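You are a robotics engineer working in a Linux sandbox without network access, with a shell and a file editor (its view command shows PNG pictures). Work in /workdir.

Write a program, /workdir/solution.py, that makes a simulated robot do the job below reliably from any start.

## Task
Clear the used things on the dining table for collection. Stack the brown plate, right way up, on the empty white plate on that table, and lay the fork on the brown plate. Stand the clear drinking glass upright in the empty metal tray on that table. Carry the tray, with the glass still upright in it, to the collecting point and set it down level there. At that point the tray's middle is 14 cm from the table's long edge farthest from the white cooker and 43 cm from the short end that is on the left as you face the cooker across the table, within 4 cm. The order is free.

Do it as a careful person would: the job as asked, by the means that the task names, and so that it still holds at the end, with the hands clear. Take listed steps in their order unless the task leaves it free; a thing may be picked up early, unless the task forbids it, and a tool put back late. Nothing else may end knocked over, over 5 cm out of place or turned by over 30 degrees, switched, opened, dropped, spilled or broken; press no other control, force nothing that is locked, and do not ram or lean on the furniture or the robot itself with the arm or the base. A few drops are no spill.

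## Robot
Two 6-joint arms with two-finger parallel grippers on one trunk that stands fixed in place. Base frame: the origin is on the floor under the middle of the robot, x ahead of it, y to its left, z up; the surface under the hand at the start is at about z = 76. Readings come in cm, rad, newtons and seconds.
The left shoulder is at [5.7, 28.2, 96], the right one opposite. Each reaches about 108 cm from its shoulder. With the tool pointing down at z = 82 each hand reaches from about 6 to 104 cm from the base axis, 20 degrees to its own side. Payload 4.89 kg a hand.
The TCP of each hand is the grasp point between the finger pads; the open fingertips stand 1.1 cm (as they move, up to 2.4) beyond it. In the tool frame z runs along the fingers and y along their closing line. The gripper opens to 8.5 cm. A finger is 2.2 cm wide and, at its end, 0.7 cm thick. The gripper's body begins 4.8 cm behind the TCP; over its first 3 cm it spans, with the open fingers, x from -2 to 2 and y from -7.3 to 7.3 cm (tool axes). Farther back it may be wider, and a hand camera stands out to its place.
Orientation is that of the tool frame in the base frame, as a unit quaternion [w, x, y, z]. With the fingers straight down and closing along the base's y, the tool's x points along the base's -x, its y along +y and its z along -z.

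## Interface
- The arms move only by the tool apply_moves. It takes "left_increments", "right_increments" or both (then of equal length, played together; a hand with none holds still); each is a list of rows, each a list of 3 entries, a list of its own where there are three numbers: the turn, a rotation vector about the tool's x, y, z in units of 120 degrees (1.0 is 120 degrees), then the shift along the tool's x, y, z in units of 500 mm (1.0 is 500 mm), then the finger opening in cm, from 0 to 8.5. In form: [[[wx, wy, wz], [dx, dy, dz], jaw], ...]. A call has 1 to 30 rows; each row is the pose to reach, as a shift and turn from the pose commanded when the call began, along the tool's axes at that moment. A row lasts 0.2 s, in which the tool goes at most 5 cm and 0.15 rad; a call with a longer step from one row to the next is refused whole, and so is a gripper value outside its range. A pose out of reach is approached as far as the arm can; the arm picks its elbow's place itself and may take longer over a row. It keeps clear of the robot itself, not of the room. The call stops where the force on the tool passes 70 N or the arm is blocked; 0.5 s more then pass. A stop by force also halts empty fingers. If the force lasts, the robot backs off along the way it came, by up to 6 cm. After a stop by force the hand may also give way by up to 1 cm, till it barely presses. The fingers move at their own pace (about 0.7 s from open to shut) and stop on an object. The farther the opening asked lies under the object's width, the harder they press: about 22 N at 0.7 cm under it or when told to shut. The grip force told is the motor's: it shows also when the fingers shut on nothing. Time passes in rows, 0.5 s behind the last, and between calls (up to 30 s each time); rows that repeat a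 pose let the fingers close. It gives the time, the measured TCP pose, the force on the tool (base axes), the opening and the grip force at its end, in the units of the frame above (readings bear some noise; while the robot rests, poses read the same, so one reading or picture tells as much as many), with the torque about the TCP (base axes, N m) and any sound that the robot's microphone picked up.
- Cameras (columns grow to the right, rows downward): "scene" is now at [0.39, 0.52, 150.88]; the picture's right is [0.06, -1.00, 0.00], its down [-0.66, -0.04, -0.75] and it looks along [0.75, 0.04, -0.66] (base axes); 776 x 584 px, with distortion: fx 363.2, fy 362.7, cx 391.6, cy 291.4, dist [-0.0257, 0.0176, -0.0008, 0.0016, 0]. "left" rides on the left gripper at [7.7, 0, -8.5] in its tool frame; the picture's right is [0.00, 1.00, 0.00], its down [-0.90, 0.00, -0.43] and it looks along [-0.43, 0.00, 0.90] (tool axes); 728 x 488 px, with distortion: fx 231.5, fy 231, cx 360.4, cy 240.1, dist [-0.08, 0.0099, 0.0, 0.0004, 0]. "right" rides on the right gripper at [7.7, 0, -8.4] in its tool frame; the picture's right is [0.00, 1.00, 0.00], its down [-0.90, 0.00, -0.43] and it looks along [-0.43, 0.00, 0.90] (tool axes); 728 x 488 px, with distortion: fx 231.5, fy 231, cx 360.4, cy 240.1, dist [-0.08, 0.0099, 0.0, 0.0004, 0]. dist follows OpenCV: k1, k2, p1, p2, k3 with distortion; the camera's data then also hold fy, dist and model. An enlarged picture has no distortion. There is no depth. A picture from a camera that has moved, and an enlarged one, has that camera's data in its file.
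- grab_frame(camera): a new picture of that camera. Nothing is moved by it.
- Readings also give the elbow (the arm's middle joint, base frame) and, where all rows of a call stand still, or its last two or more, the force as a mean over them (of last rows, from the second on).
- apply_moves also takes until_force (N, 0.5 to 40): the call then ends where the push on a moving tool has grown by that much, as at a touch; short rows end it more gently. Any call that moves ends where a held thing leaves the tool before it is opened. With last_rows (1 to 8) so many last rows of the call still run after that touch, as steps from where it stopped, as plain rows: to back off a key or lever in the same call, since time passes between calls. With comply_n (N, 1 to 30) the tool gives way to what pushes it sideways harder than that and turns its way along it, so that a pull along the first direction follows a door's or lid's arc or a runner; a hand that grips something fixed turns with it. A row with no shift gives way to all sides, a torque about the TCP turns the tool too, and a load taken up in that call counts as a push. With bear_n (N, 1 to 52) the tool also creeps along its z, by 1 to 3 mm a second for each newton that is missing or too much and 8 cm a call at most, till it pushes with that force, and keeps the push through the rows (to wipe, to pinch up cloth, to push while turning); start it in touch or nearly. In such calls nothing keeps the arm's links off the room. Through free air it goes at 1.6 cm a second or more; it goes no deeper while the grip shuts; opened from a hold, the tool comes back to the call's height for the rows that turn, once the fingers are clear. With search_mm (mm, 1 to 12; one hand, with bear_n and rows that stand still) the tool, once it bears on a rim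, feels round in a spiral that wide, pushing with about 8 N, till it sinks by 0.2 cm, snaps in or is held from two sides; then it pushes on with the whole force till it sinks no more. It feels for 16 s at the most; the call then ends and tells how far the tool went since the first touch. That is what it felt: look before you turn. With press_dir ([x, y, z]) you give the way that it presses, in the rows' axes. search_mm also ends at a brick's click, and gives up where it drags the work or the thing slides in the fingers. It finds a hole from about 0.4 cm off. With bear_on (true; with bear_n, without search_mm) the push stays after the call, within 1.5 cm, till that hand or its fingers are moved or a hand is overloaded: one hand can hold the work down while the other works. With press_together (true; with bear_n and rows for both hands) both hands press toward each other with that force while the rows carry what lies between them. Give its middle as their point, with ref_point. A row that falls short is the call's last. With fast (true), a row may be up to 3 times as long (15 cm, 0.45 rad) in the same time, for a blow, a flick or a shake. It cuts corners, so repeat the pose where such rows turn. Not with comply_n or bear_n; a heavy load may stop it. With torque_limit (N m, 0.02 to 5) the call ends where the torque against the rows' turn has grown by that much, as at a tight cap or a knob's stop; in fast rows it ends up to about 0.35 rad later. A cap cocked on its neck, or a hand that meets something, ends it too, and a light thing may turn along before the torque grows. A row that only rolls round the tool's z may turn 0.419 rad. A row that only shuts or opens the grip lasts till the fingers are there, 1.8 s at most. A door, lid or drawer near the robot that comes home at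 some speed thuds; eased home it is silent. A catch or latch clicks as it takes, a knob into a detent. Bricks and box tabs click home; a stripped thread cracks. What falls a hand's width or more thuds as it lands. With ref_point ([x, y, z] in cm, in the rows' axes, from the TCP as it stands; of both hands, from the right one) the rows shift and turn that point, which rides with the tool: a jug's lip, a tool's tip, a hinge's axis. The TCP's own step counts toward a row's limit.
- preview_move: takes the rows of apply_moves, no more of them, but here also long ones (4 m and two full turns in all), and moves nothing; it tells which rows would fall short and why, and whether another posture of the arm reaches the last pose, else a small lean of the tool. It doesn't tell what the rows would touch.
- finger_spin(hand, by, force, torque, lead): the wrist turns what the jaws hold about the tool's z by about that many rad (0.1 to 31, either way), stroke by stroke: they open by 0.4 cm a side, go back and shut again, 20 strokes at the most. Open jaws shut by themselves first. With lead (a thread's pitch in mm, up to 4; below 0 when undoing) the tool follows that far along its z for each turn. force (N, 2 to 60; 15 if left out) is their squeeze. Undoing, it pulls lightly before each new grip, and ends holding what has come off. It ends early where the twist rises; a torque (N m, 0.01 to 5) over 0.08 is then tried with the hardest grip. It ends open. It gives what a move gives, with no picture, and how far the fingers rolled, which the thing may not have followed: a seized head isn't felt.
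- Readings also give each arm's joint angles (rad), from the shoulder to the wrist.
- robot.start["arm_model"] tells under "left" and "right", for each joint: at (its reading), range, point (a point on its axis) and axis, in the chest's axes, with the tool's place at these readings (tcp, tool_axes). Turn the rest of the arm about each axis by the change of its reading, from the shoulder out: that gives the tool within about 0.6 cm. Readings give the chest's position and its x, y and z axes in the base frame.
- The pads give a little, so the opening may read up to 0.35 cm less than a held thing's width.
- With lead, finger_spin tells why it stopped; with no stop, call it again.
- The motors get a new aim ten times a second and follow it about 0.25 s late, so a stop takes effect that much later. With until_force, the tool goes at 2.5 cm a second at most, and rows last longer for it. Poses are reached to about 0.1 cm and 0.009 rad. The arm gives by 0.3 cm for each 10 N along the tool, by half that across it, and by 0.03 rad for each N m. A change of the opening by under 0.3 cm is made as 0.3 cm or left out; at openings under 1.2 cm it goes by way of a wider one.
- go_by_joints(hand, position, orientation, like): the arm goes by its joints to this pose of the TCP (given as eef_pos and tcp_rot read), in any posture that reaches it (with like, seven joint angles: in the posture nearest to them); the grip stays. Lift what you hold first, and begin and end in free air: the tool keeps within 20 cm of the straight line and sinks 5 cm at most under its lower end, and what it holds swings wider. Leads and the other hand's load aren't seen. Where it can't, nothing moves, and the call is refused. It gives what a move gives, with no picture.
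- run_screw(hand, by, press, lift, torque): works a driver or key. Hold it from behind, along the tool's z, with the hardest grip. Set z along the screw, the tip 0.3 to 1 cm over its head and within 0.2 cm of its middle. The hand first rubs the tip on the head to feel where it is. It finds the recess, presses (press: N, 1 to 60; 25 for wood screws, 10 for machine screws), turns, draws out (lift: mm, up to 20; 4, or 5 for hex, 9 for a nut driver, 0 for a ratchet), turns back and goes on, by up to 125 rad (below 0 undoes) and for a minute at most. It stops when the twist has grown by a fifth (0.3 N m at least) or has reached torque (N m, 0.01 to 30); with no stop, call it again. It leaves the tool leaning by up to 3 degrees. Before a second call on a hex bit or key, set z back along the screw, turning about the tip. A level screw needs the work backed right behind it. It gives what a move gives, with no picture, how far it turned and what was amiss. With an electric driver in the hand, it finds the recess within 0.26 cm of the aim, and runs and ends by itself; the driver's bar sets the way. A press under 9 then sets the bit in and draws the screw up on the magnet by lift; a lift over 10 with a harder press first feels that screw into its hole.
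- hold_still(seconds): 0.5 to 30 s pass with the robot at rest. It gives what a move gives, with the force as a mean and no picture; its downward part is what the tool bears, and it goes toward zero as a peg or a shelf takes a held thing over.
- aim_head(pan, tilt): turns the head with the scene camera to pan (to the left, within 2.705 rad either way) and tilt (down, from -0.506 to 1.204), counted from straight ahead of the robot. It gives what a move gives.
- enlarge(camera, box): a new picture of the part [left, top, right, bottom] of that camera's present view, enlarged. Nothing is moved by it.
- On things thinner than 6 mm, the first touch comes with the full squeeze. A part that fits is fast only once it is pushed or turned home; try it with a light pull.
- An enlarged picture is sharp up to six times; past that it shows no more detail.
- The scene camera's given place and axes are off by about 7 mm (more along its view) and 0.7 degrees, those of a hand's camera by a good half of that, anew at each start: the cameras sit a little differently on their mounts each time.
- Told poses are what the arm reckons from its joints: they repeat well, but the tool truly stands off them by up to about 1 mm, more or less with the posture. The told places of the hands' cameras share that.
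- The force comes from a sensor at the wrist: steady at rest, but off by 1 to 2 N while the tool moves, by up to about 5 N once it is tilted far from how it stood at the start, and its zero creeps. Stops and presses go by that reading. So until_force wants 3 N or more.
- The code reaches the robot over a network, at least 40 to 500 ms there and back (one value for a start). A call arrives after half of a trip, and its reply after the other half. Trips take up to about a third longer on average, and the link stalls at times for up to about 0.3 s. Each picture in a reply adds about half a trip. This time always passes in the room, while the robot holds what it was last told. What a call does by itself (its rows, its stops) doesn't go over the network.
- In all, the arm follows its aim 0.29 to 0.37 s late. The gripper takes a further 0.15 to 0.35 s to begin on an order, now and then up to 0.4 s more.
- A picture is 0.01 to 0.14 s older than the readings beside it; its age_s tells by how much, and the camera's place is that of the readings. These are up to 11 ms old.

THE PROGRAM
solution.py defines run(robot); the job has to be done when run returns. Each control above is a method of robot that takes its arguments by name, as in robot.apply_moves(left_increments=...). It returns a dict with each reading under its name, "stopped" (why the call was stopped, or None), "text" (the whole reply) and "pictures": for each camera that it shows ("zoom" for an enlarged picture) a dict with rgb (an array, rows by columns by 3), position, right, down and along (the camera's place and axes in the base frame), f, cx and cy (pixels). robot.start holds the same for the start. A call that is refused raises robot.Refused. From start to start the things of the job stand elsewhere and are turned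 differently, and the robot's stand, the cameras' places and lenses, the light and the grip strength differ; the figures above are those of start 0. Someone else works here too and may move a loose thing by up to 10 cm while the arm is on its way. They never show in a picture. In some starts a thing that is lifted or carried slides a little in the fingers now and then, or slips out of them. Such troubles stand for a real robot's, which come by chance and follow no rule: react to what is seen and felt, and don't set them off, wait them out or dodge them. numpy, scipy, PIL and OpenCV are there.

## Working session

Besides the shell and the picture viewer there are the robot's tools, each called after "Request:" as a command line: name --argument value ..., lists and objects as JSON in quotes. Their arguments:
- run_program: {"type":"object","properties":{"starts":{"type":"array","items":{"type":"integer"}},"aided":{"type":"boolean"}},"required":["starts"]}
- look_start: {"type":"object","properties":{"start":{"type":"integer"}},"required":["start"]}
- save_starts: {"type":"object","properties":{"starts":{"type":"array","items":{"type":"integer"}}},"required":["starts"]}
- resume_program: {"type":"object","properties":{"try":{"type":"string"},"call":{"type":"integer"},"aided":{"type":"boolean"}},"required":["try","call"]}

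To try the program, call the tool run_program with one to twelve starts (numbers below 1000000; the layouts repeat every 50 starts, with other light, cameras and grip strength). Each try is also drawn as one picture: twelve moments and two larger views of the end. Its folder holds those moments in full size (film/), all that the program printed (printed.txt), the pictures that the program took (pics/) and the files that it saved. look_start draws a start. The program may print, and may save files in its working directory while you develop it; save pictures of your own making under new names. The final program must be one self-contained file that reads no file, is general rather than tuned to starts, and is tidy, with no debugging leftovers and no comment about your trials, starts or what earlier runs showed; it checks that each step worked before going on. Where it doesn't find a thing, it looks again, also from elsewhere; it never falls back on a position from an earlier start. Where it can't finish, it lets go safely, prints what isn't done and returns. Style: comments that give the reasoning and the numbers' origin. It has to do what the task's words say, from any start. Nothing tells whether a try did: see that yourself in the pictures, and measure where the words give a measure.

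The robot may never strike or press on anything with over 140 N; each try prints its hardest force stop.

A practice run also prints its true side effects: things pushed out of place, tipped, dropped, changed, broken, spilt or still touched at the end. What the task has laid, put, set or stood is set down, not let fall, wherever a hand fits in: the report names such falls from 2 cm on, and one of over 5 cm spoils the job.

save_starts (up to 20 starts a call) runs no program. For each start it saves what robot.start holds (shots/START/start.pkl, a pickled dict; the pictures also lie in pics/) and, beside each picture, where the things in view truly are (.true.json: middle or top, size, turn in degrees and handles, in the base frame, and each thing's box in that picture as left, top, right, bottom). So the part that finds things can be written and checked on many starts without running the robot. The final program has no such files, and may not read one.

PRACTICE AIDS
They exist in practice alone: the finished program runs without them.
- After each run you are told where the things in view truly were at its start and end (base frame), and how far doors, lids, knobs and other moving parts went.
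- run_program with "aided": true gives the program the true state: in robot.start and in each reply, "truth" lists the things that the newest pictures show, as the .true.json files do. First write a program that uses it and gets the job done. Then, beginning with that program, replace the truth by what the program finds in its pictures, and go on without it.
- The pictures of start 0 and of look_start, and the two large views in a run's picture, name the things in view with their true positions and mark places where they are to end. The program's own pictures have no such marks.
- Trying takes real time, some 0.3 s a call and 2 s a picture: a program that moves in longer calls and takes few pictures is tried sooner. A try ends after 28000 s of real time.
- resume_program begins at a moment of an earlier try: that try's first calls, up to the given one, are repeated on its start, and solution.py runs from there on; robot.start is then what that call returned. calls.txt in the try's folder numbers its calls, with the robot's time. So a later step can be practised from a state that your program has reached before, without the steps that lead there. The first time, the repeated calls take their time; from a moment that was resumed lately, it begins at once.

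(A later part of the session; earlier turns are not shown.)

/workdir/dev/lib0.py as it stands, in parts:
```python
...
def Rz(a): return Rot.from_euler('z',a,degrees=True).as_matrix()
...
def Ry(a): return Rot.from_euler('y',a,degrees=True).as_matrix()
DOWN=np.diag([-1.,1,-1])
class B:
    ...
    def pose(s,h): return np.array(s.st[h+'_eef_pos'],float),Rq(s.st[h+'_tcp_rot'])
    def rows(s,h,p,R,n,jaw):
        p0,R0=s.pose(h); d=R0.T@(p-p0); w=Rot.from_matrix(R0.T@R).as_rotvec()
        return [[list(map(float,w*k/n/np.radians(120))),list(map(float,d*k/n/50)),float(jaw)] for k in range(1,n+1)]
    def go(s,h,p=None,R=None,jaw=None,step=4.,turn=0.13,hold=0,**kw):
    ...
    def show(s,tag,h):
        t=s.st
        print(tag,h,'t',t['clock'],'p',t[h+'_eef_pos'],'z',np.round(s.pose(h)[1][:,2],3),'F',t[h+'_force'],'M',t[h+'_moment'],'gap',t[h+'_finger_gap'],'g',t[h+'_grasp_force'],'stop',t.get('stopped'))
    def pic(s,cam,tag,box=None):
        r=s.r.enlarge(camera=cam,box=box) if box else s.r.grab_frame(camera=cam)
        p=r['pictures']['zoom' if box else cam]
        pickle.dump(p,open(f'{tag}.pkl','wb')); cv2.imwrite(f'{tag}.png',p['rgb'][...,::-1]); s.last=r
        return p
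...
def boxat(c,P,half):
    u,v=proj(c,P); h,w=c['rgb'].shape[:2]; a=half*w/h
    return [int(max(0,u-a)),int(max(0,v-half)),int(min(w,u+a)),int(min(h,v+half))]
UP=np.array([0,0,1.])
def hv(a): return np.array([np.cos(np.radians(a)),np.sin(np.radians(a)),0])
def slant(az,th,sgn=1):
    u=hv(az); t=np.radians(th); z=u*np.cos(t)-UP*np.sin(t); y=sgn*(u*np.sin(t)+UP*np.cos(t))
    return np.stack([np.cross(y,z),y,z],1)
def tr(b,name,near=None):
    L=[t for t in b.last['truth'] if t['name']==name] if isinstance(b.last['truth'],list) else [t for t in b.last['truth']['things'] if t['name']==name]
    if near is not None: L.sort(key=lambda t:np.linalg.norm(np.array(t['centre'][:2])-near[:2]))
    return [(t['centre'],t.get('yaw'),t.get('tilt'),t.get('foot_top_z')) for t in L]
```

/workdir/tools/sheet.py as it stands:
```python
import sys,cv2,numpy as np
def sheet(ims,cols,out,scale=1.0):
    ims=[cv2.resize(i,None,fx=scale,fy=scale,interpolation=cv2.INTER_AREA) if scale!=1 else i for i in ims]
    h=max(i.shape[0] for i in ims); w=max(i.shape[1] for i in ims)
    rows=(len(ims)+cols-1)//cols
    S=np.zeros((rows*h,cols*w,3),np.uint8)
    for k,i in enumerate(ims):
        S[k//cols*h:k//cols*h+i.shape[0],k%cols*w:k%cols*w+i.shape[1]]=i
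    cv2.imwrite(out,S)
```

Request:
run_program --starts '[0]' --aided true

```text
start 0: the program ran to its end; ended at 42 s after 28 calls; force stops 0; side effects: none; picture: runs/005_start0/film.png
truly, at the start (base frame, cm): plate middle [58.8, 18.2, 77.4], turned -97.0 degrees; plate middle [86.0, 26.0, 77.4], turned -90.0 degrees; fork middle [74.7, -4.5, 76.4], turned 7.0 degrees; glass middle [86.8, 4.5, 80.7], turned -109.0 degrees; baking tin middle [77.6, -23.1, 78.2], turned 4.0 degrees; dinner place top [65.0, 30.0, 76.0], turned -90.0 degrees; mug middle [85.8, 42.5, 80.6], turned -60.0 degrees; green napkin middle [65.2, -48.1, 76.1], its own corners [[51.3, -37.4, 76.1], [54.2, -61.2, 76.1], [78.2, -58.5, 76.1], [75.3, -34.8, 76.6]], 100% lying open
truly, at the end (base frame, cm): plate middle [59.0, 18.7, 77.4], turned -95.0 degrees; plate middle [86.0, 26.0, 77.4], turned -90.0 degrees; fork middle [74.7, -4.5, 76.4], turned 7.0 degrees; glass middle [86.8, 4.5, 80.7], turned -109.0 degrees; baking tin middle [77.6, -23.1, 78.2], turned 4.0 degrees; dinner place top [65.0, 30.0, 76.0], turned -90.0 degrees; mug middle [85.8, 42.5, 80.6], turned -60.0 degrees; green napkin middle [65.2, -48.1, 76.1], its own corners [[51.3, -37.4, 76.1], [54.2, -61.2, 76.1], [78.2, -58.5, 76.1], [75.3, -34.8, 76.6]], 100% lying open
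e
pre left t 10.6 p [47.27, 26.29, 81.67] z [ 0.647 -0.445 -0.619] F [0.3, -2.5, -1.2] M [0.11, -0.03, 0.21] gap 2.15 g 0.0 stop None
in left t 13.0 p [49.75, 24.42, 78.9] z [ 0.643 -0.456 -0.616] F [0.4, -2.2, -1.0] M [0.1, 0.0, 0.16] gap 2.15 g 0.0 stop None
[([58.8, 18.2, 77.4], -97.0, 0, [76.0, 78.7]), ([86.0, 26.0, 77.4], -90.0, 0, [76.0, 78.7])]
shut left t 15.2 p [49.79, 24.35, 79.03] z [ 0.649 -0.461 -0.605] F [0.1, -4.2, 1.5] M [0.16, -0.55, -0.05] gap 0.82 g 21.5 stop None
[([58.8, 18.2, 77.4], -97.0, 0, [76.0, 78.8]), ([86.0, 26.0, 77.4], -90.0, 0, [76.0, 78.7])]
lift left t 17.5 p [49.8, 24.39, 82.79] z [ 0.638 -0.454 -0.622] F [0.0, -2.2, -4.0] M [0.22, 0.22, 0.13] gap 0.35 g 18.3 stop None
still left t 21.1 p [49.8, 24.39, 82.8] z [ 0.638 -0.454 -0.622] F [-0.1, -2.8, -4.5] M [0.24, 0.14, 0.21] gap 0.35 g 18.3 stop None
[([58.6, 18.7, 78.9], -95.0, 14, [74.3, 83.4]), ([86.0, 26.0, 77.4], -90.0, 0, [76.0, 78.7])]
out left t 27.0 p [47.37, 26.2, 81.2] z [ 0.631 -0.447 -0.634] F [0.4, -2.9, -1.0] M [0.17, 0.03, 0.2] gap 2.18 g 0.0 stop None
[([59.0, 18.7, 77.4], -95.0, 0, [76.0, 78.7]), ([86.0, 26.0, 77.4], -90.0, 0, [76.0, 78.7])]
p [50.26505617 24.81627351 78.70980762]
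pre left t 28.0 p [47.45, 26.46, 82.98] z [ 0.653 -0.468 -0.596] F [0.1, -2.7, -1.4] M [0.13, -0.05, 0.25] gap 2.18 g 0.0 stop None
pre left t 29.0 p [47.44, 26.46, 82.85] z [ 0.658 -0.468 -0.59 ] F [0.0, -2.7, -1.1] M [0.12, -0.01, 0.24] gap 2.18 g 0.1 stop None
in left t 29.9 p [47.68, 26.28, 82.52] z [ 0.663 -0.473 -0.581] F [0.1, -2.5, -1.1] M [0.11, -0.03, 0.21] gap 2.18 g 0.0 stop None
[([59.0, 18.7, 77.4], -95.0, 0, [76.0, 78.7]), ([86.0, 26.0, 77.4], -90.0, 0, [76.0, 78.7])]
shut left t 32.3 p [47.62, 26.32, 82.51] z [ 0.663 -0.473 -0.581] F [-0.2, -2.6, -1.2] M [0.11, -0.06, 0.24] gap 0.0 g 17.9 stop None
[([59.0, 18.7, 77.4], -95.0, 0, [76.0, 78.7]), ([86.0, 26.0, 77.4], -90.0, 0, [76.0, 78.7])]
lift left t 33.6 p [47.62, 26.31, 84.11] z [ 0.663 -0.473 -0.581] F [0.2, -2.9, -1.2] M [0.13, -0.04, 0.24] gap 0.0 g 18.0 stop None
still left t 37.2 p [47.63, 26.31, 84.11] z [ 0.663 -0.473 -0.581] F [0.4, -2.8, -1.2] M [0.12, -0.02, 0.22] gap 0.0 g 17.7 stop None
[([59.0, 18.7, 77.4], -95.0, 0, [76.0, 78.7]), ([86.0, 26.0, 77.4], -90.0, 0, [76.0, 78.7])]
out left t 41.4 p [48.53, 25.77, 82.2] z [ 0.68  -0.479 -0.555] F [0.5, -3.2, -1.1] M [0.14, -0.01, 0.28] gap 2.18 g 0.1 stop None
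[([59.0, 18.7, 77.4], -95.0, 0, [76.0, 78.7]), ([86.0, 26.0, 77.4], -90.0, 0, [76.0, 78.7])]
```

```bash
cd /workdir; head -5 runs/005_start0/printed.txt; python3 -c "
import sys; sys.path.insert(0,'tools')
from sheet import *
d='runs/005_start0/'
sheet([cv2.imread(d+n+'.png')[::-1,::-1] for n in ['a00','a01','a02','a10']],2,'view/a.png')
"
```

```text
cam right t 5.2 p [52.82, -7.97, 85.97] z [-0.006  0.867 -0.499] F [-0.8, 0.5, 0.7] M [-0.17, -0.09, -0.13] gap 8.5 g 0.0 stop None
p [49.82888864 24.4816398  78.92110167]
pre left t 9.5 p [47.66, 26.33, 88.1] z [ 0.654 -0.418 -0.63 ] F [0.4, -2.3, -1.2] M [0.12, -0.02, 0.18] gap 2.15 g 0.1 stop None
pre left t 10.6 p [47.27, 26.29, 81.67] z [ 0.647 -0.445 -0.619] F [0.3, -2.5, -1.2] M [0.11, -0.03, 0.21] gap 2.15 g 0.0 stop None
in left t 13.0 p [49.75, 24.42, 78.9] z [ 0.643 -0.456 -0.616] F [0.4, -2.2, -1.0] M [0.1, 0.0, 0.16] gap 2.15 g 0.0 stop None
```

View /workdir/view/a.png

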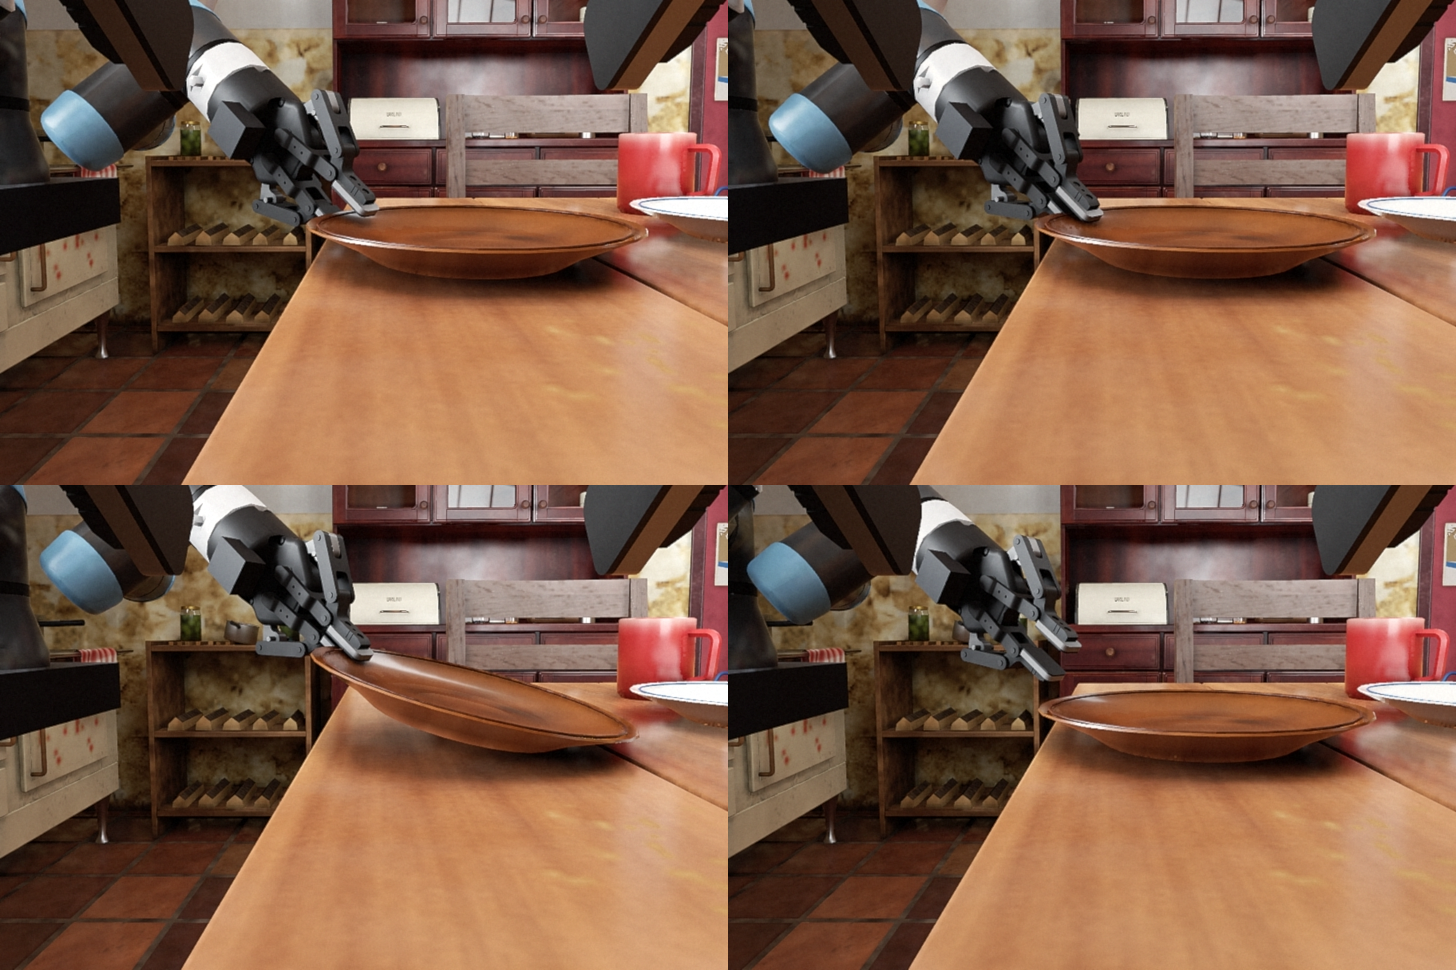

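```bash
cd /workdir; cat > dev/e3.py <<'E'
def run(robot):
    b=B(robot)
    c=np.array([58.8,18.2,76.]); w=np.array([86,26,76.])
    b.go('right',[60,-22,100],Rz(60)@Ry(-40)@DOWN); b.go('right',[66,-2,90],Rz(60)@Ry(-50)@DOWN); b.show('cam','right')
    az=-70; th=32; depth=2.3
    R=slant(az,th,1); u=hv(az); z=R[:,2]
    rim=c-u*10.9+UP*2.5
    p=rim+z*(depth-2.3)+R[:,1]*0.3
    b.go('left',p-z*4+UP*6,R,jaw=2.2); b.show('pre','left')
    b.go('left',p-z*4,R); b.show('pre','left')
    b.go('left',p,R,until_force=6); b.show('in','left')
    b.pic('left','h0')
    b.go('left',jaw=0,hold=4); b.show('shut','left')
    b.go('left',b.pose('left')[0]+UP*6,step=1,hold=3); b.show('lift','left')
    b.pic('left','h1'); print(tr(b,'plate'))
    az=-20; R=slant(az,th,1); u=hv(az); z=R[:,2]
    p=w-u*10.9+UP*2.5+z*(depth-2.3)+R[:,1]*0.3
    b.go('left',p+UP*6,R,step=2,turn=0.08,hold=3); b.show('over','left')
    b.pic('left','h2'); print(tr(b,'plate'))
    for dz in (3,2.5,2,1.5,1.0,0.5):
        b.go('left',p+UP*dz,R,step=1,hold=3); b.show(f'dz{dz}','left')
        cc=b.pic('right','x'); print(tr(b,'plate')[0])
        if dz==1.5: b.pic('right','a0',boxat(cc,w-u*5+UP*3,90))
        if b.st['left_force'][2]>1: break
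    b.pic('right','a1',boxat(cc,w-u*5+UP*3,90))
    b.go('left',b.pose('left')[0]+R[:,1]*0.5,jaw=1.6,hold=4); b.show('open','left')
    b.pic('right','a2',boxat(cc,w-u*5+UP*3,90)); print(tr(b,'plate'))
    b.go('left',b.pose('left')[0]-z*4,step=0.5); b.show('out','left')
    b.pic('right','a3',boxat(cc,w-u*5+UP*3,90)); print(tr(b,'plate'))
    b.go('left',b.pose('left')[0]+UP*10); b.go('left',[50,45,105],DOWN)
    # glass
    b.go('right',[66,-2,100]); b.go('right',[86.8,4.5,95],DOWN,hold=3); b.show('g','right')
    b.go('right',[86.8,4.5,84],DOWN,until_force=5); b.show('g','right')
    b.go('right',jaw=0,hold=5); b.show('shut','right')
    b.go('right',[86.8,4.5,92],DOWN,step=1.5,hold=4); b.show('lift','right'); b.pic('right','h3'); print(tr(b,'glass'))
    b.go('right',[77.6,-23.1,92],DOWN,step=3,hold=3); b.show('over','right')
    b.go('right',[77.6,-23.1,83],DOWN,step=0.5,until_force=4); b.show('down','right');b.pic('right','x'); print(tr(b,'glass'))
    b.go('right',jaw=8.5,hold=4); b.go('right',[77.6,-23.1,95]); b.pic('right','h4'); print(tr(b,'glass'))
    # fork
    R=Rz(7)@DOWN; f=np.array([74.7,-4.5,76])-hv(7)*1.5
    b.go('right',f+UP*18,R,jaw=3); b.go('right',f+UP*4,R,hold=3); b.show('f','right')
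    b.go('right',f+UP*1,R,step=0.3,until_force=4); b.show('touch','right')
    b.go('right',b.pose('right')[0]+UP*0.3,R,hold=2); b.show('up','right')
    b.go('right',jaw=0,hold=4); b.show('shut','right')
    b.go('right',f+UP*15,R,step=2,hold=3); b.show('lift','right'); b.pic('right','h5'); print(tr(b,'fork'))
    R=Rz(40)@DOWN
    b.go('right',w-hv(40)*1.5+UP*15,R,hold=3); b.show('over','right')
    b.go('right',w-hv(40)*1.5+UP*7,R,hold=3); b.show('over','right')
    b.go('right',w-hv(40)*1.5+UP*2,R,step=0.3,until_force=3); b.show('down','right'); b.pic('right','x'); print(tr(b,'fork'))
    b.go('right',jaw=3,hold=3); b.go('right',b.pose('right')[0]+UP*15); b.pic('right','x'); print(tr(b,'fork'),tr(b,'plate'))
E
cat dev/lib0.py dev/e3.py > solution.py
```

```text
(no output)
```

Request:
run_program --starts '[0]' --aided true

```text
start 0: the program ran to its end; ended at 127 s after 94 calls; force stops 0; side effects: none; picture: runs/006_start0/film.png
truly, at the start (base frame, cm): plate middle [58.8, 18.2, 77.4], turned -97.0 degrees; plate middle [86.0, 26.0, 77.4], turned -90.0 degrees; fork middle [74.7, -4.5, 76.4], turned 7.0 degrees; glass middle [86.8, 4.5, 80.7], turned -109.0 degrees; baking tin middle [77.6, -23.1, 78.2], turned 4.0 degrees; dinner place top [65.0, 30.0, 76.0], turned -90.0 degrees; mug middle [85.8, 42.5, 80.6], turned -60.0 degrees; green napkin middle [65.2, -48.1, 76.1], its own corners [[51.3, -37.4, 76.1], [54.2, -61.2, 76.1], [78.2, -58.5, 76.1], [75.3, -34.8, 76.6]], 100% lying open
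truly, at the end (base frame, cm): plate middle [58.8, 18.2, 77.4], turned -97.0 degrees; plate middle [84.8, 26.5, 77.4], turned -89.0 degrees; fork middle [81.2, 19.1, 78.7], turned 34.0 degrees; glass middle [86.8, 4.5, 80.7], turned -109.0 degrees; baking tin middle [77.6, -23.1, 78.2], turned 4.0 degrees; dinner place top [65.0, 30.0, 76.0], turned -90.0 degrees; mug middle [85.8, 42.5, 80.6], turned -60.0 degrees; bread roll middle [107.8, 9.5, 79.0]; wicker basket middle [108.0, 0.0, 82.5], turned -90.0 degrees; bread roll middle [107.9, -0.2, 79.1]
043 -0.997] F [0.0, 0.1, -0.1] M [-0.02, -0.01, -0.02] gap 8.5 g 0.1 stop None
g right t 46.3 p [85.46, 4.11, 90.58] z [ 0.043  0.029 -0.999] F [-0.4, 0.2, -0.1] M [-0.04, -0.05, -0.01] gap 8.5 g 0.1 stop None
shut right t 49.2 p [85.46, 4.11, 90.57] z [ 0.043  0.029 -0.999] F [-0.5, 0.4, -0.1] M [-0.07, -0.06, -0.01] gap 0.0 g 18.0 stop None
lift right t 50.1 p [85.47, 4.09, 90.65] z [ 0.043  0.031 -0.999] F [-0.5, 0.4, -0.1] M [-0.05, -0.06, -0.01] gap 0.0 g 17.4 stop None
[([86.8, 4.5, 80.7], -109.0, 0, [76.0, 85.5])]
over right t 53.6 p [77.57, -23.11, 92.11] z [ 0.004 -0.004 -1.   ] F [0.0, 0.2, 0.0] M [-0.03, 0.0, -0.02] gap 0.0 g 17.3 stop None
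down right t 58.1 p [77.57, -23.12, 82.99] z [ 0.002 -0.004 -1.   ] F [-0.6, 0.7, 0.0] M [-0.11, -0.08, 0.0] gap 0.0 g 18.2 stop None
[([86.8, 4.5, 80.7], -109.0, 0, [76.0, 85.5])]
[([86.8, 4.5, 80.7], -109.0, 0, [76.0, 85.5])]
f right t 66.4 p [73.19, -4.72, 79.93] z [-0.002  0.002 -1.   ] F [-1.2, 0.9, -0.5] M [-0.13, -0.17, -0.01] gap 3.04 g 0.1 stop None
touch right t 68.5 p [73.24, -4.68, 78.34] z [-0.002 -0.    -1.   ] F [-1.0, -0.1, 0.8] M [0.0, -0.1, 0.0] gap 3.04 g 0.4 stop stopped in row 8 (right hand): the force on the tool changed by as much as was asked; the commanded pose now lies on the row's line, as far along as the tool got
up right t 69.8 p [73.24, -4.68, 78.67] z [-0.002  0.002 -1.   ] F [-0.9, -0.3, -0.6] M [0.04, -0.14, -0.02] gap 3.04 g 0.0 stop None
shut right t 71.9 p [73.24, -4.68, 78.66] z [-0.002  0.002 -1.   ] F [-0.8, -0.2, -0.2] M [0.04, -0.11, 0.0] gap 1.4 g 22.0 stop None
lift right t 74.6 p [73.16, -4.62, 91.0] z [-0.002  0.002 -1.   ] F [-0.9, 0.1, 0.0] M [-0.01, -0.13, 0.01] gap 1.4 g 22.1 stop None
[([74.6, -4.4, 88.8], 7.0, 0, [88.3, 89.2])]
over right t 76.8 p [79.34, 11.17, 90.92] z [ 0.011 -0.002 -1.   ] F [-1.2, -0.4, -0.8] M [0.05, -0.16, 0.0] gap 1.4 g 22.0 stop None
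over right t 77.7 p [79.29, 11.33, 90.77] z [ 0.005  0.003 -1.   ] F [-1.2, 0.4, -0.9] M [-0.05, -0.18, 0.02] gap 1.4 g 21.7 stop None
down right t 123.7 p [79.73, 18.03, 81.63] z [ 0.095  0.078 -0.992] F [0.3, -0.2, 2.3] M [0.08, 0.01, 0.0] gap 1.4 g 21.9 stop stopped in row 2 (right hand): the force on the tool changed by as much as was asked; the commanded pose now lies on the row's line, as far along as the tool got
[([81.2, 19.0, 79.4], 35.0, 5, [78.2, 80.6])]
[([81.2, 19.1, 78.7], 34.0, 11, [76.7, 80.7])] [([58.8, 18.2, 77.4], -97.0, 0, [76.0, 78.7]), ([84.8, 26.5, 77.4], -89.0, 0, [76.0, 78.7])]
```

```bash
cd /workdir; head -32 runs/006_start0/printed.txt | cut -c1-220
```

```text
cam right t 4.6 p [65.93, -2.03, 89.91] z [ 0.383  0.662 -0.644] F [0.3, 0.4, -0.1] M [-0.08, 0.03, -0.03] gap 8.5 g 0.0 stop None
pre left t 9.5 p [54.43, 31.09, 88.51] z [ 0.392 -0.734 -0.554] F [1.1, -2.3, -0.7] M [0.11, 0.13, 0.02] gap 2.15 g 0.1 stop None
pre left t 10.4 p [54.47, 30.96, 88.27] z [ 0.392 -0.736 -0.551] F [1.0, -2.6, -1.0] M [0.09, 0.08, 0.05] gap 2.15 g 0.0 stop None
in left t 11.5 p [54.69, 30.46, 87.21] z [ 0.388 -0.736 -0.555] F [0.7, -2.3, -0.9] M [0.05, 0.1, 0.08] gap 2.15 g 0.0 stop None
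shut left t 13.8 p [54.68, 30.46, 87.21] z [ 0.39  -0.736 -0.554] F [1.2, -2.3, -0.9] M [0.06, 0.14, 0.02] gap 0.0 g 17.7 stop None
lift left t 16.3 p [54.65, 30.45, 93.22] z [ 0.39  -0.736 -0.554] F [1.0, -2.6, -1.1] M [0.08, 0.07, 0.03] gap 0.0 g 17.7 stop None
[([58.8, 18.2, 77.4], -97.0, 0, [76.0, 78.7]), ([86.0, 26.0, 77.4], -90.0, 0, [76.0, 78.7])]
over left t 20.2 p [75.89, 29.6, 84.72] z [ 0.792 -0.295 -0.534] F [-0.2, -3.0, -1.6] M [0.09, -0.12, 0.3] gap 0.0 g 18.0 stop None
[([58.8, 18.2, 77.4], -97.0, 0, [76.0, 78.7]), ([86.0, 26.0, 77.4], -90.0, 0, [76.0, 78.7])]
dz3 left t 22.2 p [75.93, 29.72, 81.71] z [ 0.799 -0.29  -0.526] F [0.0, -2.7, -1.4] M [0.11, -0.09, 0.27] gap 0.0 g 18.3 stop None
([58.8, 18.2, 77.4], -97.0, 0, [76.0, 78.7])
dz2.5 left t 23.9 p [75.95, 29.63, 81.29] z [ 0.799 -0.29  -0.526] F [0.1, -2.8, -1.5] M [0.11, -0.07, 0.3] gap 0.0 g 17.5 stop None
([58.8, 18.2, 77.4], -97.0, 0, [76.0, 78.7])
dz2 left t 25.6 p [75.86, 29.68, 80.78] z [ 0.794 -0.287 -0.536] F [0.1, -3.0, -1.2] M [0.13, -0.06, 0.31] gap 0.0 g 18.4 stop None
([58.8, 18.2, 77.4], -97.0, 0, [76.0, 78.7])
dz1.5 left t 27.2 p [75.85, 29.7, 80.26] z [ 0.799 -0.291 -0.526] F [0.6, -2.8, 0.0] M [0.09, -0.09, 0.27] gap 0.0 g 18.1 stop None
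([58.8, 18.2, 77.4], -97.0, 0, [76.0, 78.7])
dz1.0 left t 29.0 p [75.91, 29.73, 79.99] z [ 0.797 -0.286 -0.532] F [-0.8, -2.2, 5.3] M [0.14, -0.13, 0.28] gap 0.0 g 18.0 stop None
([58.8, 18.2, 77.4], -97.0, 0, [76.0, 78.7])
open left t 31.3 p [76.2, 29.59, 80.34] z [ 0.796 -0.289 -0.532] F [0.2, -2.4, 4.0] M [0.13, -0.11, 0.27] gap 1.6 g 0.0 stop None
[([58.8, 18.2, 77.4], -97.0, 0, [76.0, 78.7]), ([85.9, 26.1, 77.7], -89.0, 3, [75.5, 80.0])]
out left t 33.8 p [73.04, 30.72, 82.27] z [ 0.796 -0.289 -0.533] F [0.4, -2.9, -1.3] M [0.15, -0.06, 0.3] gap 1.6 g 0.1 stop None
[([58.8, 18.2, 77.4], -97.0, 0, [76.0, 78.7]), ([84.8, 26.5, 77.4], -89.0, 0, [76.0, 78.7])]
g right t 43.7 p [84.87, 4.02, 95.34] z [ 0.064  0.043 -0.997] F [0.0, 0.1, -0.1] M [-0.02, -0.01, -0.02] gap 8.5 g 0.1 stop None
g right t 46.3 p [85.46, 4.11, 90.58] z [ 0.043  0.029 -0.999] F [-0.4, 0.2, -0.1] M [-0.04, -0.05, -0.01] gap 8.5 g 0.1 stop None
shut right t 49.2 p [85.46, 4.11, 90.57] z [ 0.043  0.029 -0.999] F [-0.5, 0.4, -0.1] M [-0.07, -0.06, -0.01] gap 0.0 g 18.0 stop None
lift right t 50.1 p [85.47, 4.09, 90.65] z [ 0.043  0.031 -0.999] F [-0.5, 0.4, -0.1] M [-0.05, -0.06, -0.01] gap 0.0 g 17.4 stop None
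[([86.8, 4.5, 80.7], -109.0, 0, [76.0, 85.5])]
over right t 53.6 p [77.57, -23.11, 92.11] z [ 0.004 -0.004 -1.   ] F [0.0, 0.2, 0.0] M [-0.03, 0.0, -0.02] gap 0.0 g 17.3 stop None
down right t 58.1 p [77.57, -23.12, 82.99] z [ 0.002 -0.004 -1.   ] F [-0.6, 0.7, 0.0] M [-0.11, -0.08, 0.0] gap 0.0 g 18.2 stop None
[([86.8, 4.5, 80.7], -109.0, 0, [76.0, 85.5])]
[([86.8, 4.5, 80.7], -109.0, 0, [76.0, 85.5])]
```

View /workdir/runs/006_start0/film.png

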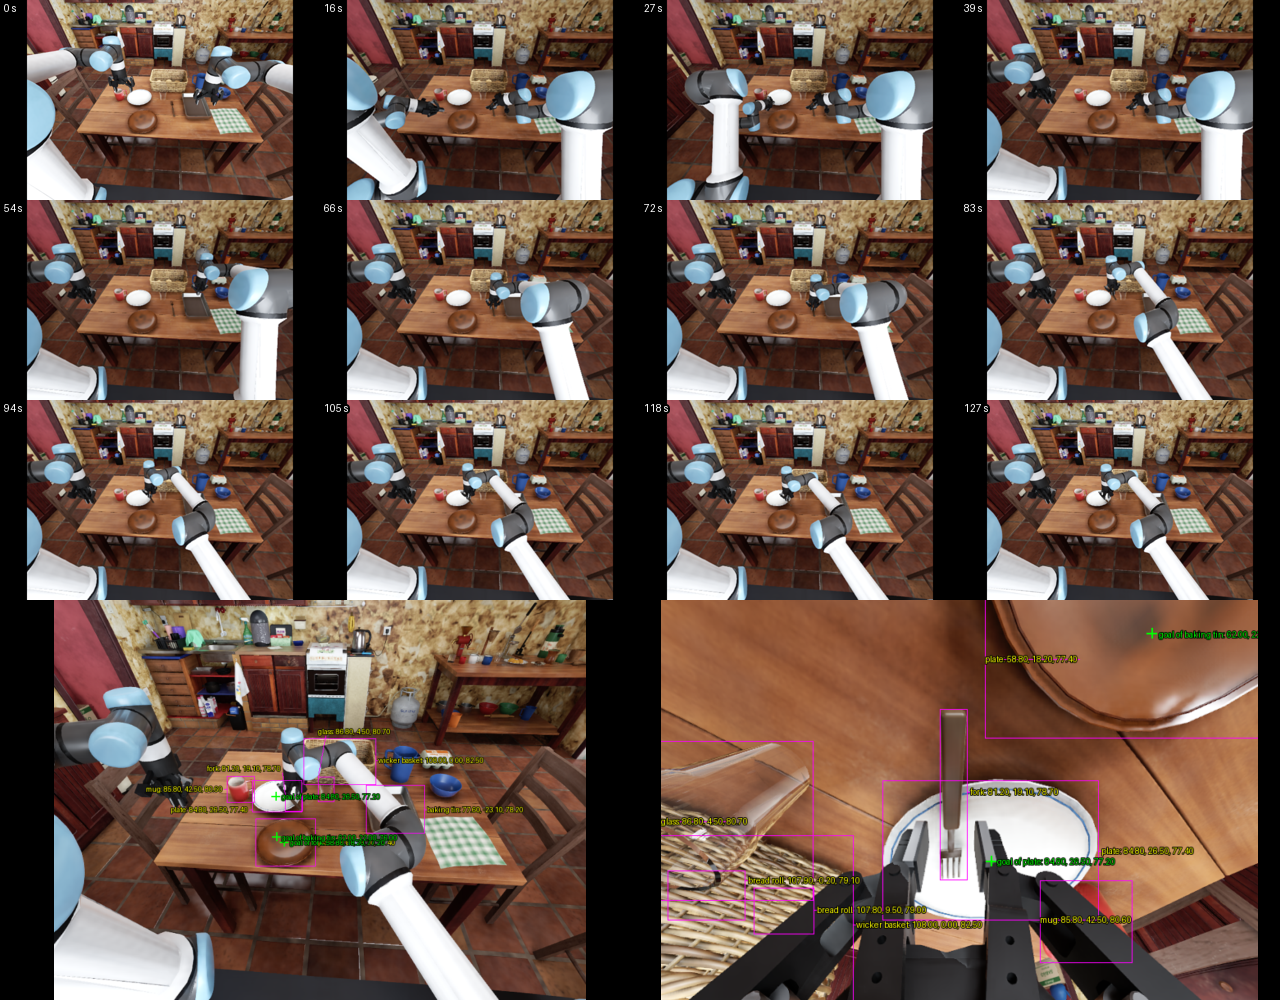

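```bash
cd /workdir; cat >> dev/lib0.py <<'E'
class Arm:
    def __init__(s,m):
        k=[0,1,3,4,5,6]; s.at=np.array(m['at'])[k]; s.rng=np.array(m['range'])[k]
        s.pt=np.array(m['point'],float)[k]+[0,0,96]; s.ax=np.array(m['axis'],float)[k]; s.ax/=np.linalg.norm(s.ax,axis=1)[:,None]
        s.tcp=np.array(m['tcp'])+[0,0,96]; s.R=np.array(m['tool_axes']).T
    def fk(s,q):
        R=np.eye(3); t=np.zeros(3); P=[];A=[]
        for i in range(6):
            P.append(R@s.pt[i]+t); A.append(R@s.ax[i])
            r=cv2.Rodrigues(s.ax[i]*(q[i]-s.at[i]))[0]
            t=t+R@(s.pt[i]-r@s.pt[i]); R=R@r
        return R@s.tcp+t,R@s.R,np.array(P),np.array(A)
    def ik(s,p,R,q=None):
        q=s.at.copy() if q is None else q.copy()
        for it in range(80):
            p0,R0,P,A=s.fk(q)
            e=np.r_[p-p0,20*cv2.Rodrigues(R@R0.T)[0].ravel()]
            if np.linalg.norm(e)<0.02: return q
            J=np.vstack([np.cross(A,p0-P).T,20*A.T])
            d=J.T@np.linalg.solve(J@J.T+0.5*np.eye(6),e)
            q+=d*min(1,0.25/np.abs(d).max())
        return None
E
cat > dev/e4.py <<'E'
def run(robot):
    b=B(robot); A=Arm(robot.start['arm_model']['left'])
    b.go('right',[45,-50,105]); b.go('left',[55,30,100])
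    for c in ([53,12],[53,19],[59,18],[65,5],[65,22]):
      for sgn in (1,-1):
        out=[]
        for az in (-110,-90,-70,-55,-40,-25,-10,5,20,35):
            R=slant(az,32,sgn); p=np.r_[c,78.8]-hv(az)*10.8
            q=A.ik(p,R)
            t=robot.preview_move(left_increments=b.rows('left',p+UP*10,R,6,2)+b.rows('left',p,R,1,2))['text']
            print(c,sgn,az,None if q is None else np.round(q,2),t.replace('left hand would ','')[:110])
E
cat dev/lib0.py dev/e4.py > solution.py
```

```text
(no output)
```

Request:
run_program --starts '[0]'

```text
start 0: the program ran to its end; ended at 14 s after 102 calls; force stops 0; side effects: none; picture: runs/007_start0/film.png
truly, at the start (base frame, cm): plate middle [58.8, 18.2, 77.4], turned -97.0 degrees; plate middle [86.0, 26.0, 77.4], turned -90.0 degrees; fork middle [74.7, -4.5, 76.4], turned 7.0 degrees; glass middle [86.8, 4.5, 80.7], turned -109.0 degrees; baking tin middle [77.6, -23.1, 78.2], turned 4.0 degrees; dinner place top [65.0, 30.0, 76.0], turned -90.0 degrees; mug middle [85.8, 42.5, 80.6], turned -60.0 degrees; green napkin middle [65.2, -48.1, 76.1], its own corners [[51.3, -37.4, 76.1], [54.2, -61.2, 76.1], [78.2, -58.5, 76.1], [75.3, -34.8, 76.6]], 100% lying open
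truly, at the end (base frame, cm): plate middle [58.8, 18.2, 77.4], turned -97.0 degrees; plate middle [86.0, 26.0, 77.4], turned -90.0 degrees; fork middle [74.7, -4.5, 76.4], turned 7.0 degrees; glass middle [86.8, 4.5, 80.7], turned -109.0 degrees; baking tin middle [77.6, -23.1, 78.2], turned 4.0 degrees; dinner place top [65.0, 30.0, 76.0], turned -90.0 degrees; green napkin middle [65.2, -48.1, 76.1], its own corners [[51.3, -37.4, 76.1], [54.2, -61.2, 76.1], [78.2, -58.5, 76.1], [75.3, -34.8, 76.6]], 100% lying open; mug middle [85.8, 42.5, 80.6], turned -60.0 degrees
0.78  0.89  1.91  3.4   2.44 -0.73] every row is in reach
[65, 5] 1 35 [ 0.82  0.88  1.71  2.83  2.57 -0.27] every row is in reach
[65, 5] -1 -110 [-0.08  0.85  1.47  1.73  0.69 -0.72] every row is in reach
[65, 5] -1 -90 [-0.13  0.73  1.89  2.41  0.57 -0.25] every row is in reach
[65, 5] -1 -70 [-0.12  0.77  2.17  3.28  0.6   0.41] every row is in reach
[65, 5] -1 -55 [-0.05  0.84  2.27  3.82  0.77  0.87] every row is in reach
[65, 5] -1 -40 [0.1  0.89 2.32 4.13 1.07 1.22] every row is in reach
[65, 5] -1 -25 [0.31 0.9  2.3  4.21 1.46 1.5 ] every row is in reach
[65, 5] -1 -10 [0.52 0.9  2.21 4.09 1.86 1.76] every row is in reach
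[65, 5] -1 5 [0.68 0.89 2.07 3.82 2.2  2.04] every row is in reach
[65, 5] -1 20 [0.78 0.89 1.91 3.4  2.44 2.41] every row is in reach
[65, 5] -1 35 [0.82 0.88 1.71 2.82 2.57 2.87] every row is in reach
[65, 22] 1 -110 [-0.33  0.85  1.42  1.49  0.85  2.16] every row is in reach
[65, 22] 1 -90 [-0.41  0.69  1.82  1.94  0.68  2.45] fall short: row 6, 7 (row 6: joint 6 at its end (1 is at the shoulder); short by 2.6 cm and 0.524 rad; another
[65, 22] 1 -70 [-0.47  0.62  2.19  2.62  0.57 -3.36] fall short: row 6, 7 (row 6: joint 6 at its end (1 is at the shoulder); short by 0.8 cm and 0.192 rad; another
[65, 22] 1 -55 [-0.47  0.7   2.39  3.31  0.57 -2.87] every row is in reach
[65, 22] 1 -40 [-0.4   0.85  2.49  3.97  0.72 -2.37] every row is in reach
[65, 22] 1 -25 [-0.22  0.94  2.52  4.36  1.02 -1.96] every row is in reach
[65, 22] 1 -10 [ 0.04  0.95  2.48  4.44  1.46 -1.64] every row is in reach
[65, 22] 1 5 [ 0.3   0.91  2.38  4.27  1.9  -1.36] every row is in reach
[65, 22] 1 20 [ 0.48  0.87  2.24  3.93  2.25 -1.04] every row is in reach
[65, 22] 1 35 [ 0.58  0.83  2.09  3.45  2.48 -0.64] every row is in reach
[65, 22] -1 -110 [-0.33  0.85  1.42  1.49  0.85 -0.99] every row is in reach
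[65, 22] -1 -90 [-0.41  0.69  1.82  1.94  0.68 -0.69] every row is in reach
[65, 22] -1 -70 [-0.47  0.62  2.19  2.62  0.57 -0.22] every row is in reach
[65, 22] -1 -55 [-0.47  0.7   2.39  3.31  0.57  0.27] every row is in reach
[65, 22] -1 -40 [-0.4   0.85  2.49  3.97  0.72  0.77] every row is in reach
[65, 22] -1 -25 [-0.22  0.94  2.52  4.36  1.02  1.18] every row is in reach
[65, 22] -1 -10 [0.04 0.95 2.48 4.44 1.46 1.5 ] every row is in reach
[65, 22] -1 5 [0.3  0.91 2.38 4.27 1.9  1.79] every row is in reach
[65, 22] -1 20 [0.48 0.87 2.24 3.93 2.25 2.1 ] every row is in reach
[65, 22] -1 35 [0.58 0.83 2.09 3.45 2.48 2.5 ] every row is in reach
```

```bash
cd /workdir; grep -E '^\[(53|59), 1[289]\] -1' runs/007_start0/printed.txt | sed 's/fall short: //; s/every row is in reach/ok/' | cut -c1-140
```

```text
[53, 12] -1 -110 [-0.22  0.65  1.87  1.8   0.78 -0.88] ok
[53, 12] -1 -90 [-0.32  0.54  2.23  2.3   0.63 -0.55] ok
[53, 12] -1 -70 [-0.36  0.6   2.55  3.13  0.56 -0.03] ok
[53, 12] -1 -55 [-0.33  0.86  2.68  3.97  0.62  0.51] ok
[53, 12] -1 -40 [-0.16  1.08  2.7   4.59  0.87  1.02] row 6, 7 (row 6: the arm would meet the robot's body; short by 0.5 cm and 0.035 rad; n
[53, 12] -1 -25 [0.17 1.09 2.65 4.73 1.34 1.43] row 7 (row 7: the arm would meet the robot's body; short by 4.0 cm and 0.0 rad; no clear pos
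[53, 12] -1 -10 [0.52 0.98 2.54 4.51 1.86 1.76] row 7 (row 7: the arm would meet the robot's body; short by 2.8 cm and 0.0 rad; no clear pos
[53, 12] -1 5 [0.74 0.88 2.41 4.11 2.25 2.1 ] row 7 (row 7: the arm would meet the robot's body; short by 1.9 cm and 0.0 rad; no clear postu
[53, 12] -1 20 [0.86 0.8  2.26 3.58 2.49 2.52] ok
[53, 12] -1 35 [0.89 0.73 2.09 2.92 2.58 3.02] ok
[53, 19] -1 -110 [-0.34  0.65  1.84  1.69  0.86 -1.  ] ok
[53, 19] -1 -90 [-0.46  0.52  2.19  2.09  0.71 -0.75] ok
[53, 19] -1 -70 [-0.55  0.49  2.53  2.71  0.59 -0.36] ok
[53, 19] -1 -55 [-0.57  0.7   2.74  3.51  0.56  0.08] ok
[53, 19] -1 -40 [-0.49  1.15  2.81  4.49  0.66  0.65] row 6, 7 (row 6: the arm would meet the robot's body; short by 2.1 cm and 0.175 rad; n
[53, 19] -1 -25 [-0.21  1.28  2.76  4.95  1.04  1.19] row 5, 6, 7 (row 5: the arm would meet the robot's body; short by 0.7 cm and 0.07 rad;
[53, 19] -1 -10 [0.23 1.13 2.67 4.81 1.62 1.6 ] row 6, 7 (row 6: the arm would meet the robot's body; short by 2.2 cm and 0.192 rad; another
[53, 19] -1 5 [0.56 0.96 2.54 4.41 2.11 1.95] row 7 (row 7: the arm would meet the robot's body; short by 2.6 cm and 0.0 rad; no clear postu
[53, 19] -1 20 [0.73 0.83 2.41 3.89 2.42 2.35] ok
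[53, 19] -1 35 [0.8  0.73 2.25 3.23 2.56 2.84] ok
[59, 18] -1 -110 [-0.3   0.74  1.65  1.63  0.83 -0.96] ok
[59, 18] -1 -90 [-0.39  0.6   2.03  2.08  0.67 -0.66] ok
[59, 18] -1 -70 [-0.45  0.58  2.37  2.79  0.57 -0.18] ok
[59, 18] -1 -55 [-0.44  0.73  2.56  3.55  0.58  0.32] ok
[59, 18] -1 -40 [-0.34  0.94  2.62  4.24  0.75  0.84] ok
[59, 18] -1 -25 [-0.11  1.03  2.62  4.59  1.11  1.26] ok
[59, 18] -1 -10 [0.22 0.99 2.55 4.55 1.61 1.59] ok
[59, 18] -1 5 [0.49 0.91 2.43 4.27 2.05 1.9 ] ok
[59, 18] -1 20 [0.65 0.84 2.29 3.84 2.36 2.26] ok
[59, 18] -1 35 [0.72 0.78 2.13 3.27 2.54 2.71] ok
```

```bash
cd /workdir; python3 - <<'E'
s=open('dev/e3.py').read()
s=s.replace('slant(az,th,1)','slant(az,th,-1)').replace('+R[:,1]*0.3','-R[:,1]*0.3').replace('+R[:,1]*0.5','-R[:,1]*0.5')
s=s[:s.index('    # glass')]
s+='''    # glass
    b.go('right',[66,-2,100]); R=Rz(25)@Ry(-25)@DOWN; g=np.array([86.8,4.5,83.8])
    b.go('right',g+UP*12,R,hold=3); b.show('g','right')
    b.go('right',g,R,until_force=5); b.show('g','right'); b.pic('right','h6')
    b.go('right',jaw=0,hold=5); b.show('shut','right')
    b.go('right',g+UP*8,R,step=1.5,hold=4); b.show('lift','right'); b.pic('right','h3'); print(tr(b,'glass'))
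    b.go('right',[77.6,-23.1,92],R,step=3,hold=3); b.show('over','right')
    b.go('right',[77.6,-23.1,83],R,step=0.5,until_force=4); b.show('down','right');b.pic('right','x'); print(tr(b,'glass'))
    b.go('right',jaw=8.5,hold=4); b.go('right',[77.6,-23.1,97]); b.pic('right','h4'); print(tr(b,'glass'))
    # tray, one hand on the right-hand long wall
    b.go('left',[50,5,100],Rz(-50)@Ry(-50)@DOWN);b.go('left',[55,-3,86])
    t=np.array([77.6,-23.1,80.5]); R=slant(94,78,1); p=t-hv(94)*8.6-UP*0.8
    b.go('right',p+UP*12,R,jaw=3.5); b.go('right',p+UP*4,R,hold=2); b.go('right',p,R,until_force=5,step=1); b.show('in','right')
    cc=b.pic('left','x'); b.pic('left','t0',boxat(cc,t,100)); b.pic('right','t3')
    b.go('right',jaw=0,hold=4); b.show('shut','right'); b.pic('left','t1',boxat(cc,t,100)); print(tr(b,'baking tin'))
    b.go('right',p+UP*4,R,step=0.5,hold=4); b.show('lift','right'); b.pic('left','t2',boxat(cc,t,100)); print(tr(b,'baking tin'),tr(b,'glass'))
    b.go('right',p,R,step=0.5,hold=2); b.show('down','right'); b.go('right',jaw=3.5,hold=3); b.go('right',p+UP*12,R)
'''
open('dev/e5.py','w').write(s)
E
cat dev/lib0.py dev/e5.py > solution.py
```

```text
(no output)
```

Request:
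run_program --starts '[0]' --aided true

```text
start 0: the program ran to its end; ended at 85 s after 55 calls; force stops 0; side effects: none; picture: runs/008_start0/film.png
truly, at the start (base frame, cm): plate middle [58.8, 18.2, 77.4], turned -97.0 degrees; plate middle [86.0, 26.0, 77.4], turned -90.0 degrees; fork middle [74.7, -4.5, 76.4], turned 7.0 degrees; glass middle [86.8, 4.5, 80.7], turned -109.0 degrees; baking tin middle [77.6, -23.1, 78.2], turned 4.0 degrees; dinner place top [65.0, 30.0, 76.0], turned -90.0 degrees; mug middle [85.8, 42.5, 80.6], turned -60.0 degrees; green napkin middle [65.2, -48.1, 76.1], its own corners [[51.3, -37.4, 76.1], [54.2, -61.2, 76.1], [78.2, -58.5, 76.1], [75.3, -34.8, 76.6]], 100% lying open
truly, at the end (base frame, cm): plate middle [85.4, 26.1, 78.3], turned -46.0 degrees; plate middle [85.3, 26.3, 77.4], turned -90.0 degrees; fork middle [74.7, -4.5, 76.4], turned 7.0 degrees; glass middle [77.4, -22.4, 81.1], turned -114.0 degrees; baking tin middle [77.4, -22.3, 78.2], turned 4.0 degrees; dinner place top [65.0, 30.0, 76.0], turned -90.0 degrees; green napkin middle [65.2, -48.1, 76.1], its own corners [[51.3, -37.4, 76.1], [54.2, -61.2, 76.1], [78.2, -58.5, 76.1], [75.3, -34.8, 76.6]], 100% lying open; bowl middle [94.0, -50.0, 79.1], turned -90.0 degrees; milk jug middle [106.1, -30.1, 83.5], turned -120.0 degrees; bread roll middle [107.9, -9.3, 79.1]; wicker basket middle [108.0, 0.0, 82.5], turned -90.0 degrees
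[0.3, -0.63, 0.31] gap 0.43 g 19.1 stop None
([86.2, 26.1, 78.8], -46.0, 4, [76.5, 81.1])
dz1.5 left t 26.6 p [75.88, 29.58, 80.58] z [ 0.799 -0.288 -0.527] F [-2.3, -2.2, 7.1] M [0.34, -0.66, 0.27] gap 0.43 g 19.2 stop None
([86.3, 26.0, 78.7], -46.0, 4, [76.6, 80.8])
open left t 28.8 p [76.22, 29.44, 80.74] z [ 0.786 -0.289 -0.546] F [0.3, -3.6, 3.3] M [0.15, -0.1, 0.25] gap 1.56 g 0.1 stop None
[([86.4, 25.9, 78.6], -46.0, 3, [76.5, 80.7]), ([86.0, 26.0, 77.4], -90.0, 0, [76.0, 78.7])]
out left t 31.3 p [73.0, 30.64, 82.69] z [ 0.786 -0.288 -0.546] F [0.2, -2.6, -1.5] M [0.11, -0.11, 0.24] gap 1.6 g 0.1 stop None
[([85.4, 26.1, 78.3], -46.0, 0, [76.9, 79.6]), ([85.3, 26.3, 77.4], -90.0, 0, [76.0, 78.7])]
g right t 39.8 p [86.82, 4.54, 95.91] z [ 0.386  0.178 -0.905] F [0.2, 0.7, -0.5] M [-0.09, 0.0, -0.02] gap 8.5 g 0.0 stop None
g right t 45.4 p [86.79, 4.52, 83.8] z [ 0.386  0.178 -0.905] F [0.4, 1.4, 0.2] M [-0.2, 0.1, -0.06] gap 8.5 g 0.0 stop None
shut right t 48.0 p [86.78, 4.53, 83.78] z [ 0.382  0.179 -0.907] F [0.3, 0.8, -0.4] M [-0.12, 0.01, -0.05] gap 6.71 g 21.7 stop None
lift right t 50.7 p [86.85, 4.44, 91.81] z [ 0.382  0.181 -0.906] F [0.2, 1.7, -2.0] M [-0.22, 0.0, -0.1] gap 6.71 g 21.6 stop None
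[([86.8, 4.5, 88.8], -109.0, 0, [84.0, 93.5])]
over right t 54.1 p [77.47, -23.03, 91.97] z [ 0.381  0.177 -0.907] F [0.4, 1.0, -1.9] M [-0.12, 0.03, -0.03] gap 6.59 g 19.0 stop None
down right t 58.3 p [77.6, -23.07, 84.25] z [ 0.387  0.183 -0.904] F [0.4, 1.7, -0.3] M [-0.22, 0.0, -0.05] gap 6.59 g 19.8 stop stopped in row 18 (right hand): the force on the tool changed by as much as was asked; the commanded pose now lies on the row's line, as far along as the tool got
[([77.6, -23.0, 81.2], -114.0, 0, [76.4, 85.9])]
[([77.6, -23.1, 81.1], -114.0, 0, [76.4, 85.9])]
in right t 72.8 p [78.29, -31.69, 79.72] z [-0.015  0.206 -0.978] F [-0.2, 0.1, 0.2] M [-0.05, -0.03, -0.01] gap 3.51 g 0.0 stop None
shut right t 75.8 p [78.29, -31.69, 79.69] z [-0.011  0.197 -0.98 ] F [-1.4, -0.2, 0.5] M [-0.31, -0.27, -0.03] gap 0.31 g 17.6 stop None
[([77.5, -22.4, 78.7], 4.0, 3, [76.0, 81.4])]
lift right t 79.2 p [78.15, -31.72, 83.67] z [-0.013  0.212 -0.977] F [-0.4, -0.3, -3.5] M [-0.26, -0.09, -0.03] gap 0.31 g 17.8 stop None
[([77.4, -22.4, 82.9], 4.0, 4, [79.9, 85.8])] [([77.4, -22.6, 85.7], -114.0, 4, [80.7, 90.8])]
down right t 82.1 p [78.26, -31.66, 79.77] z [-0.019  0.212 -0.977] F [-0.6, -0.2, -3.0] M [-0.32, -0.14, -0.02] gap 0.31 g 18.4 stop None
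```

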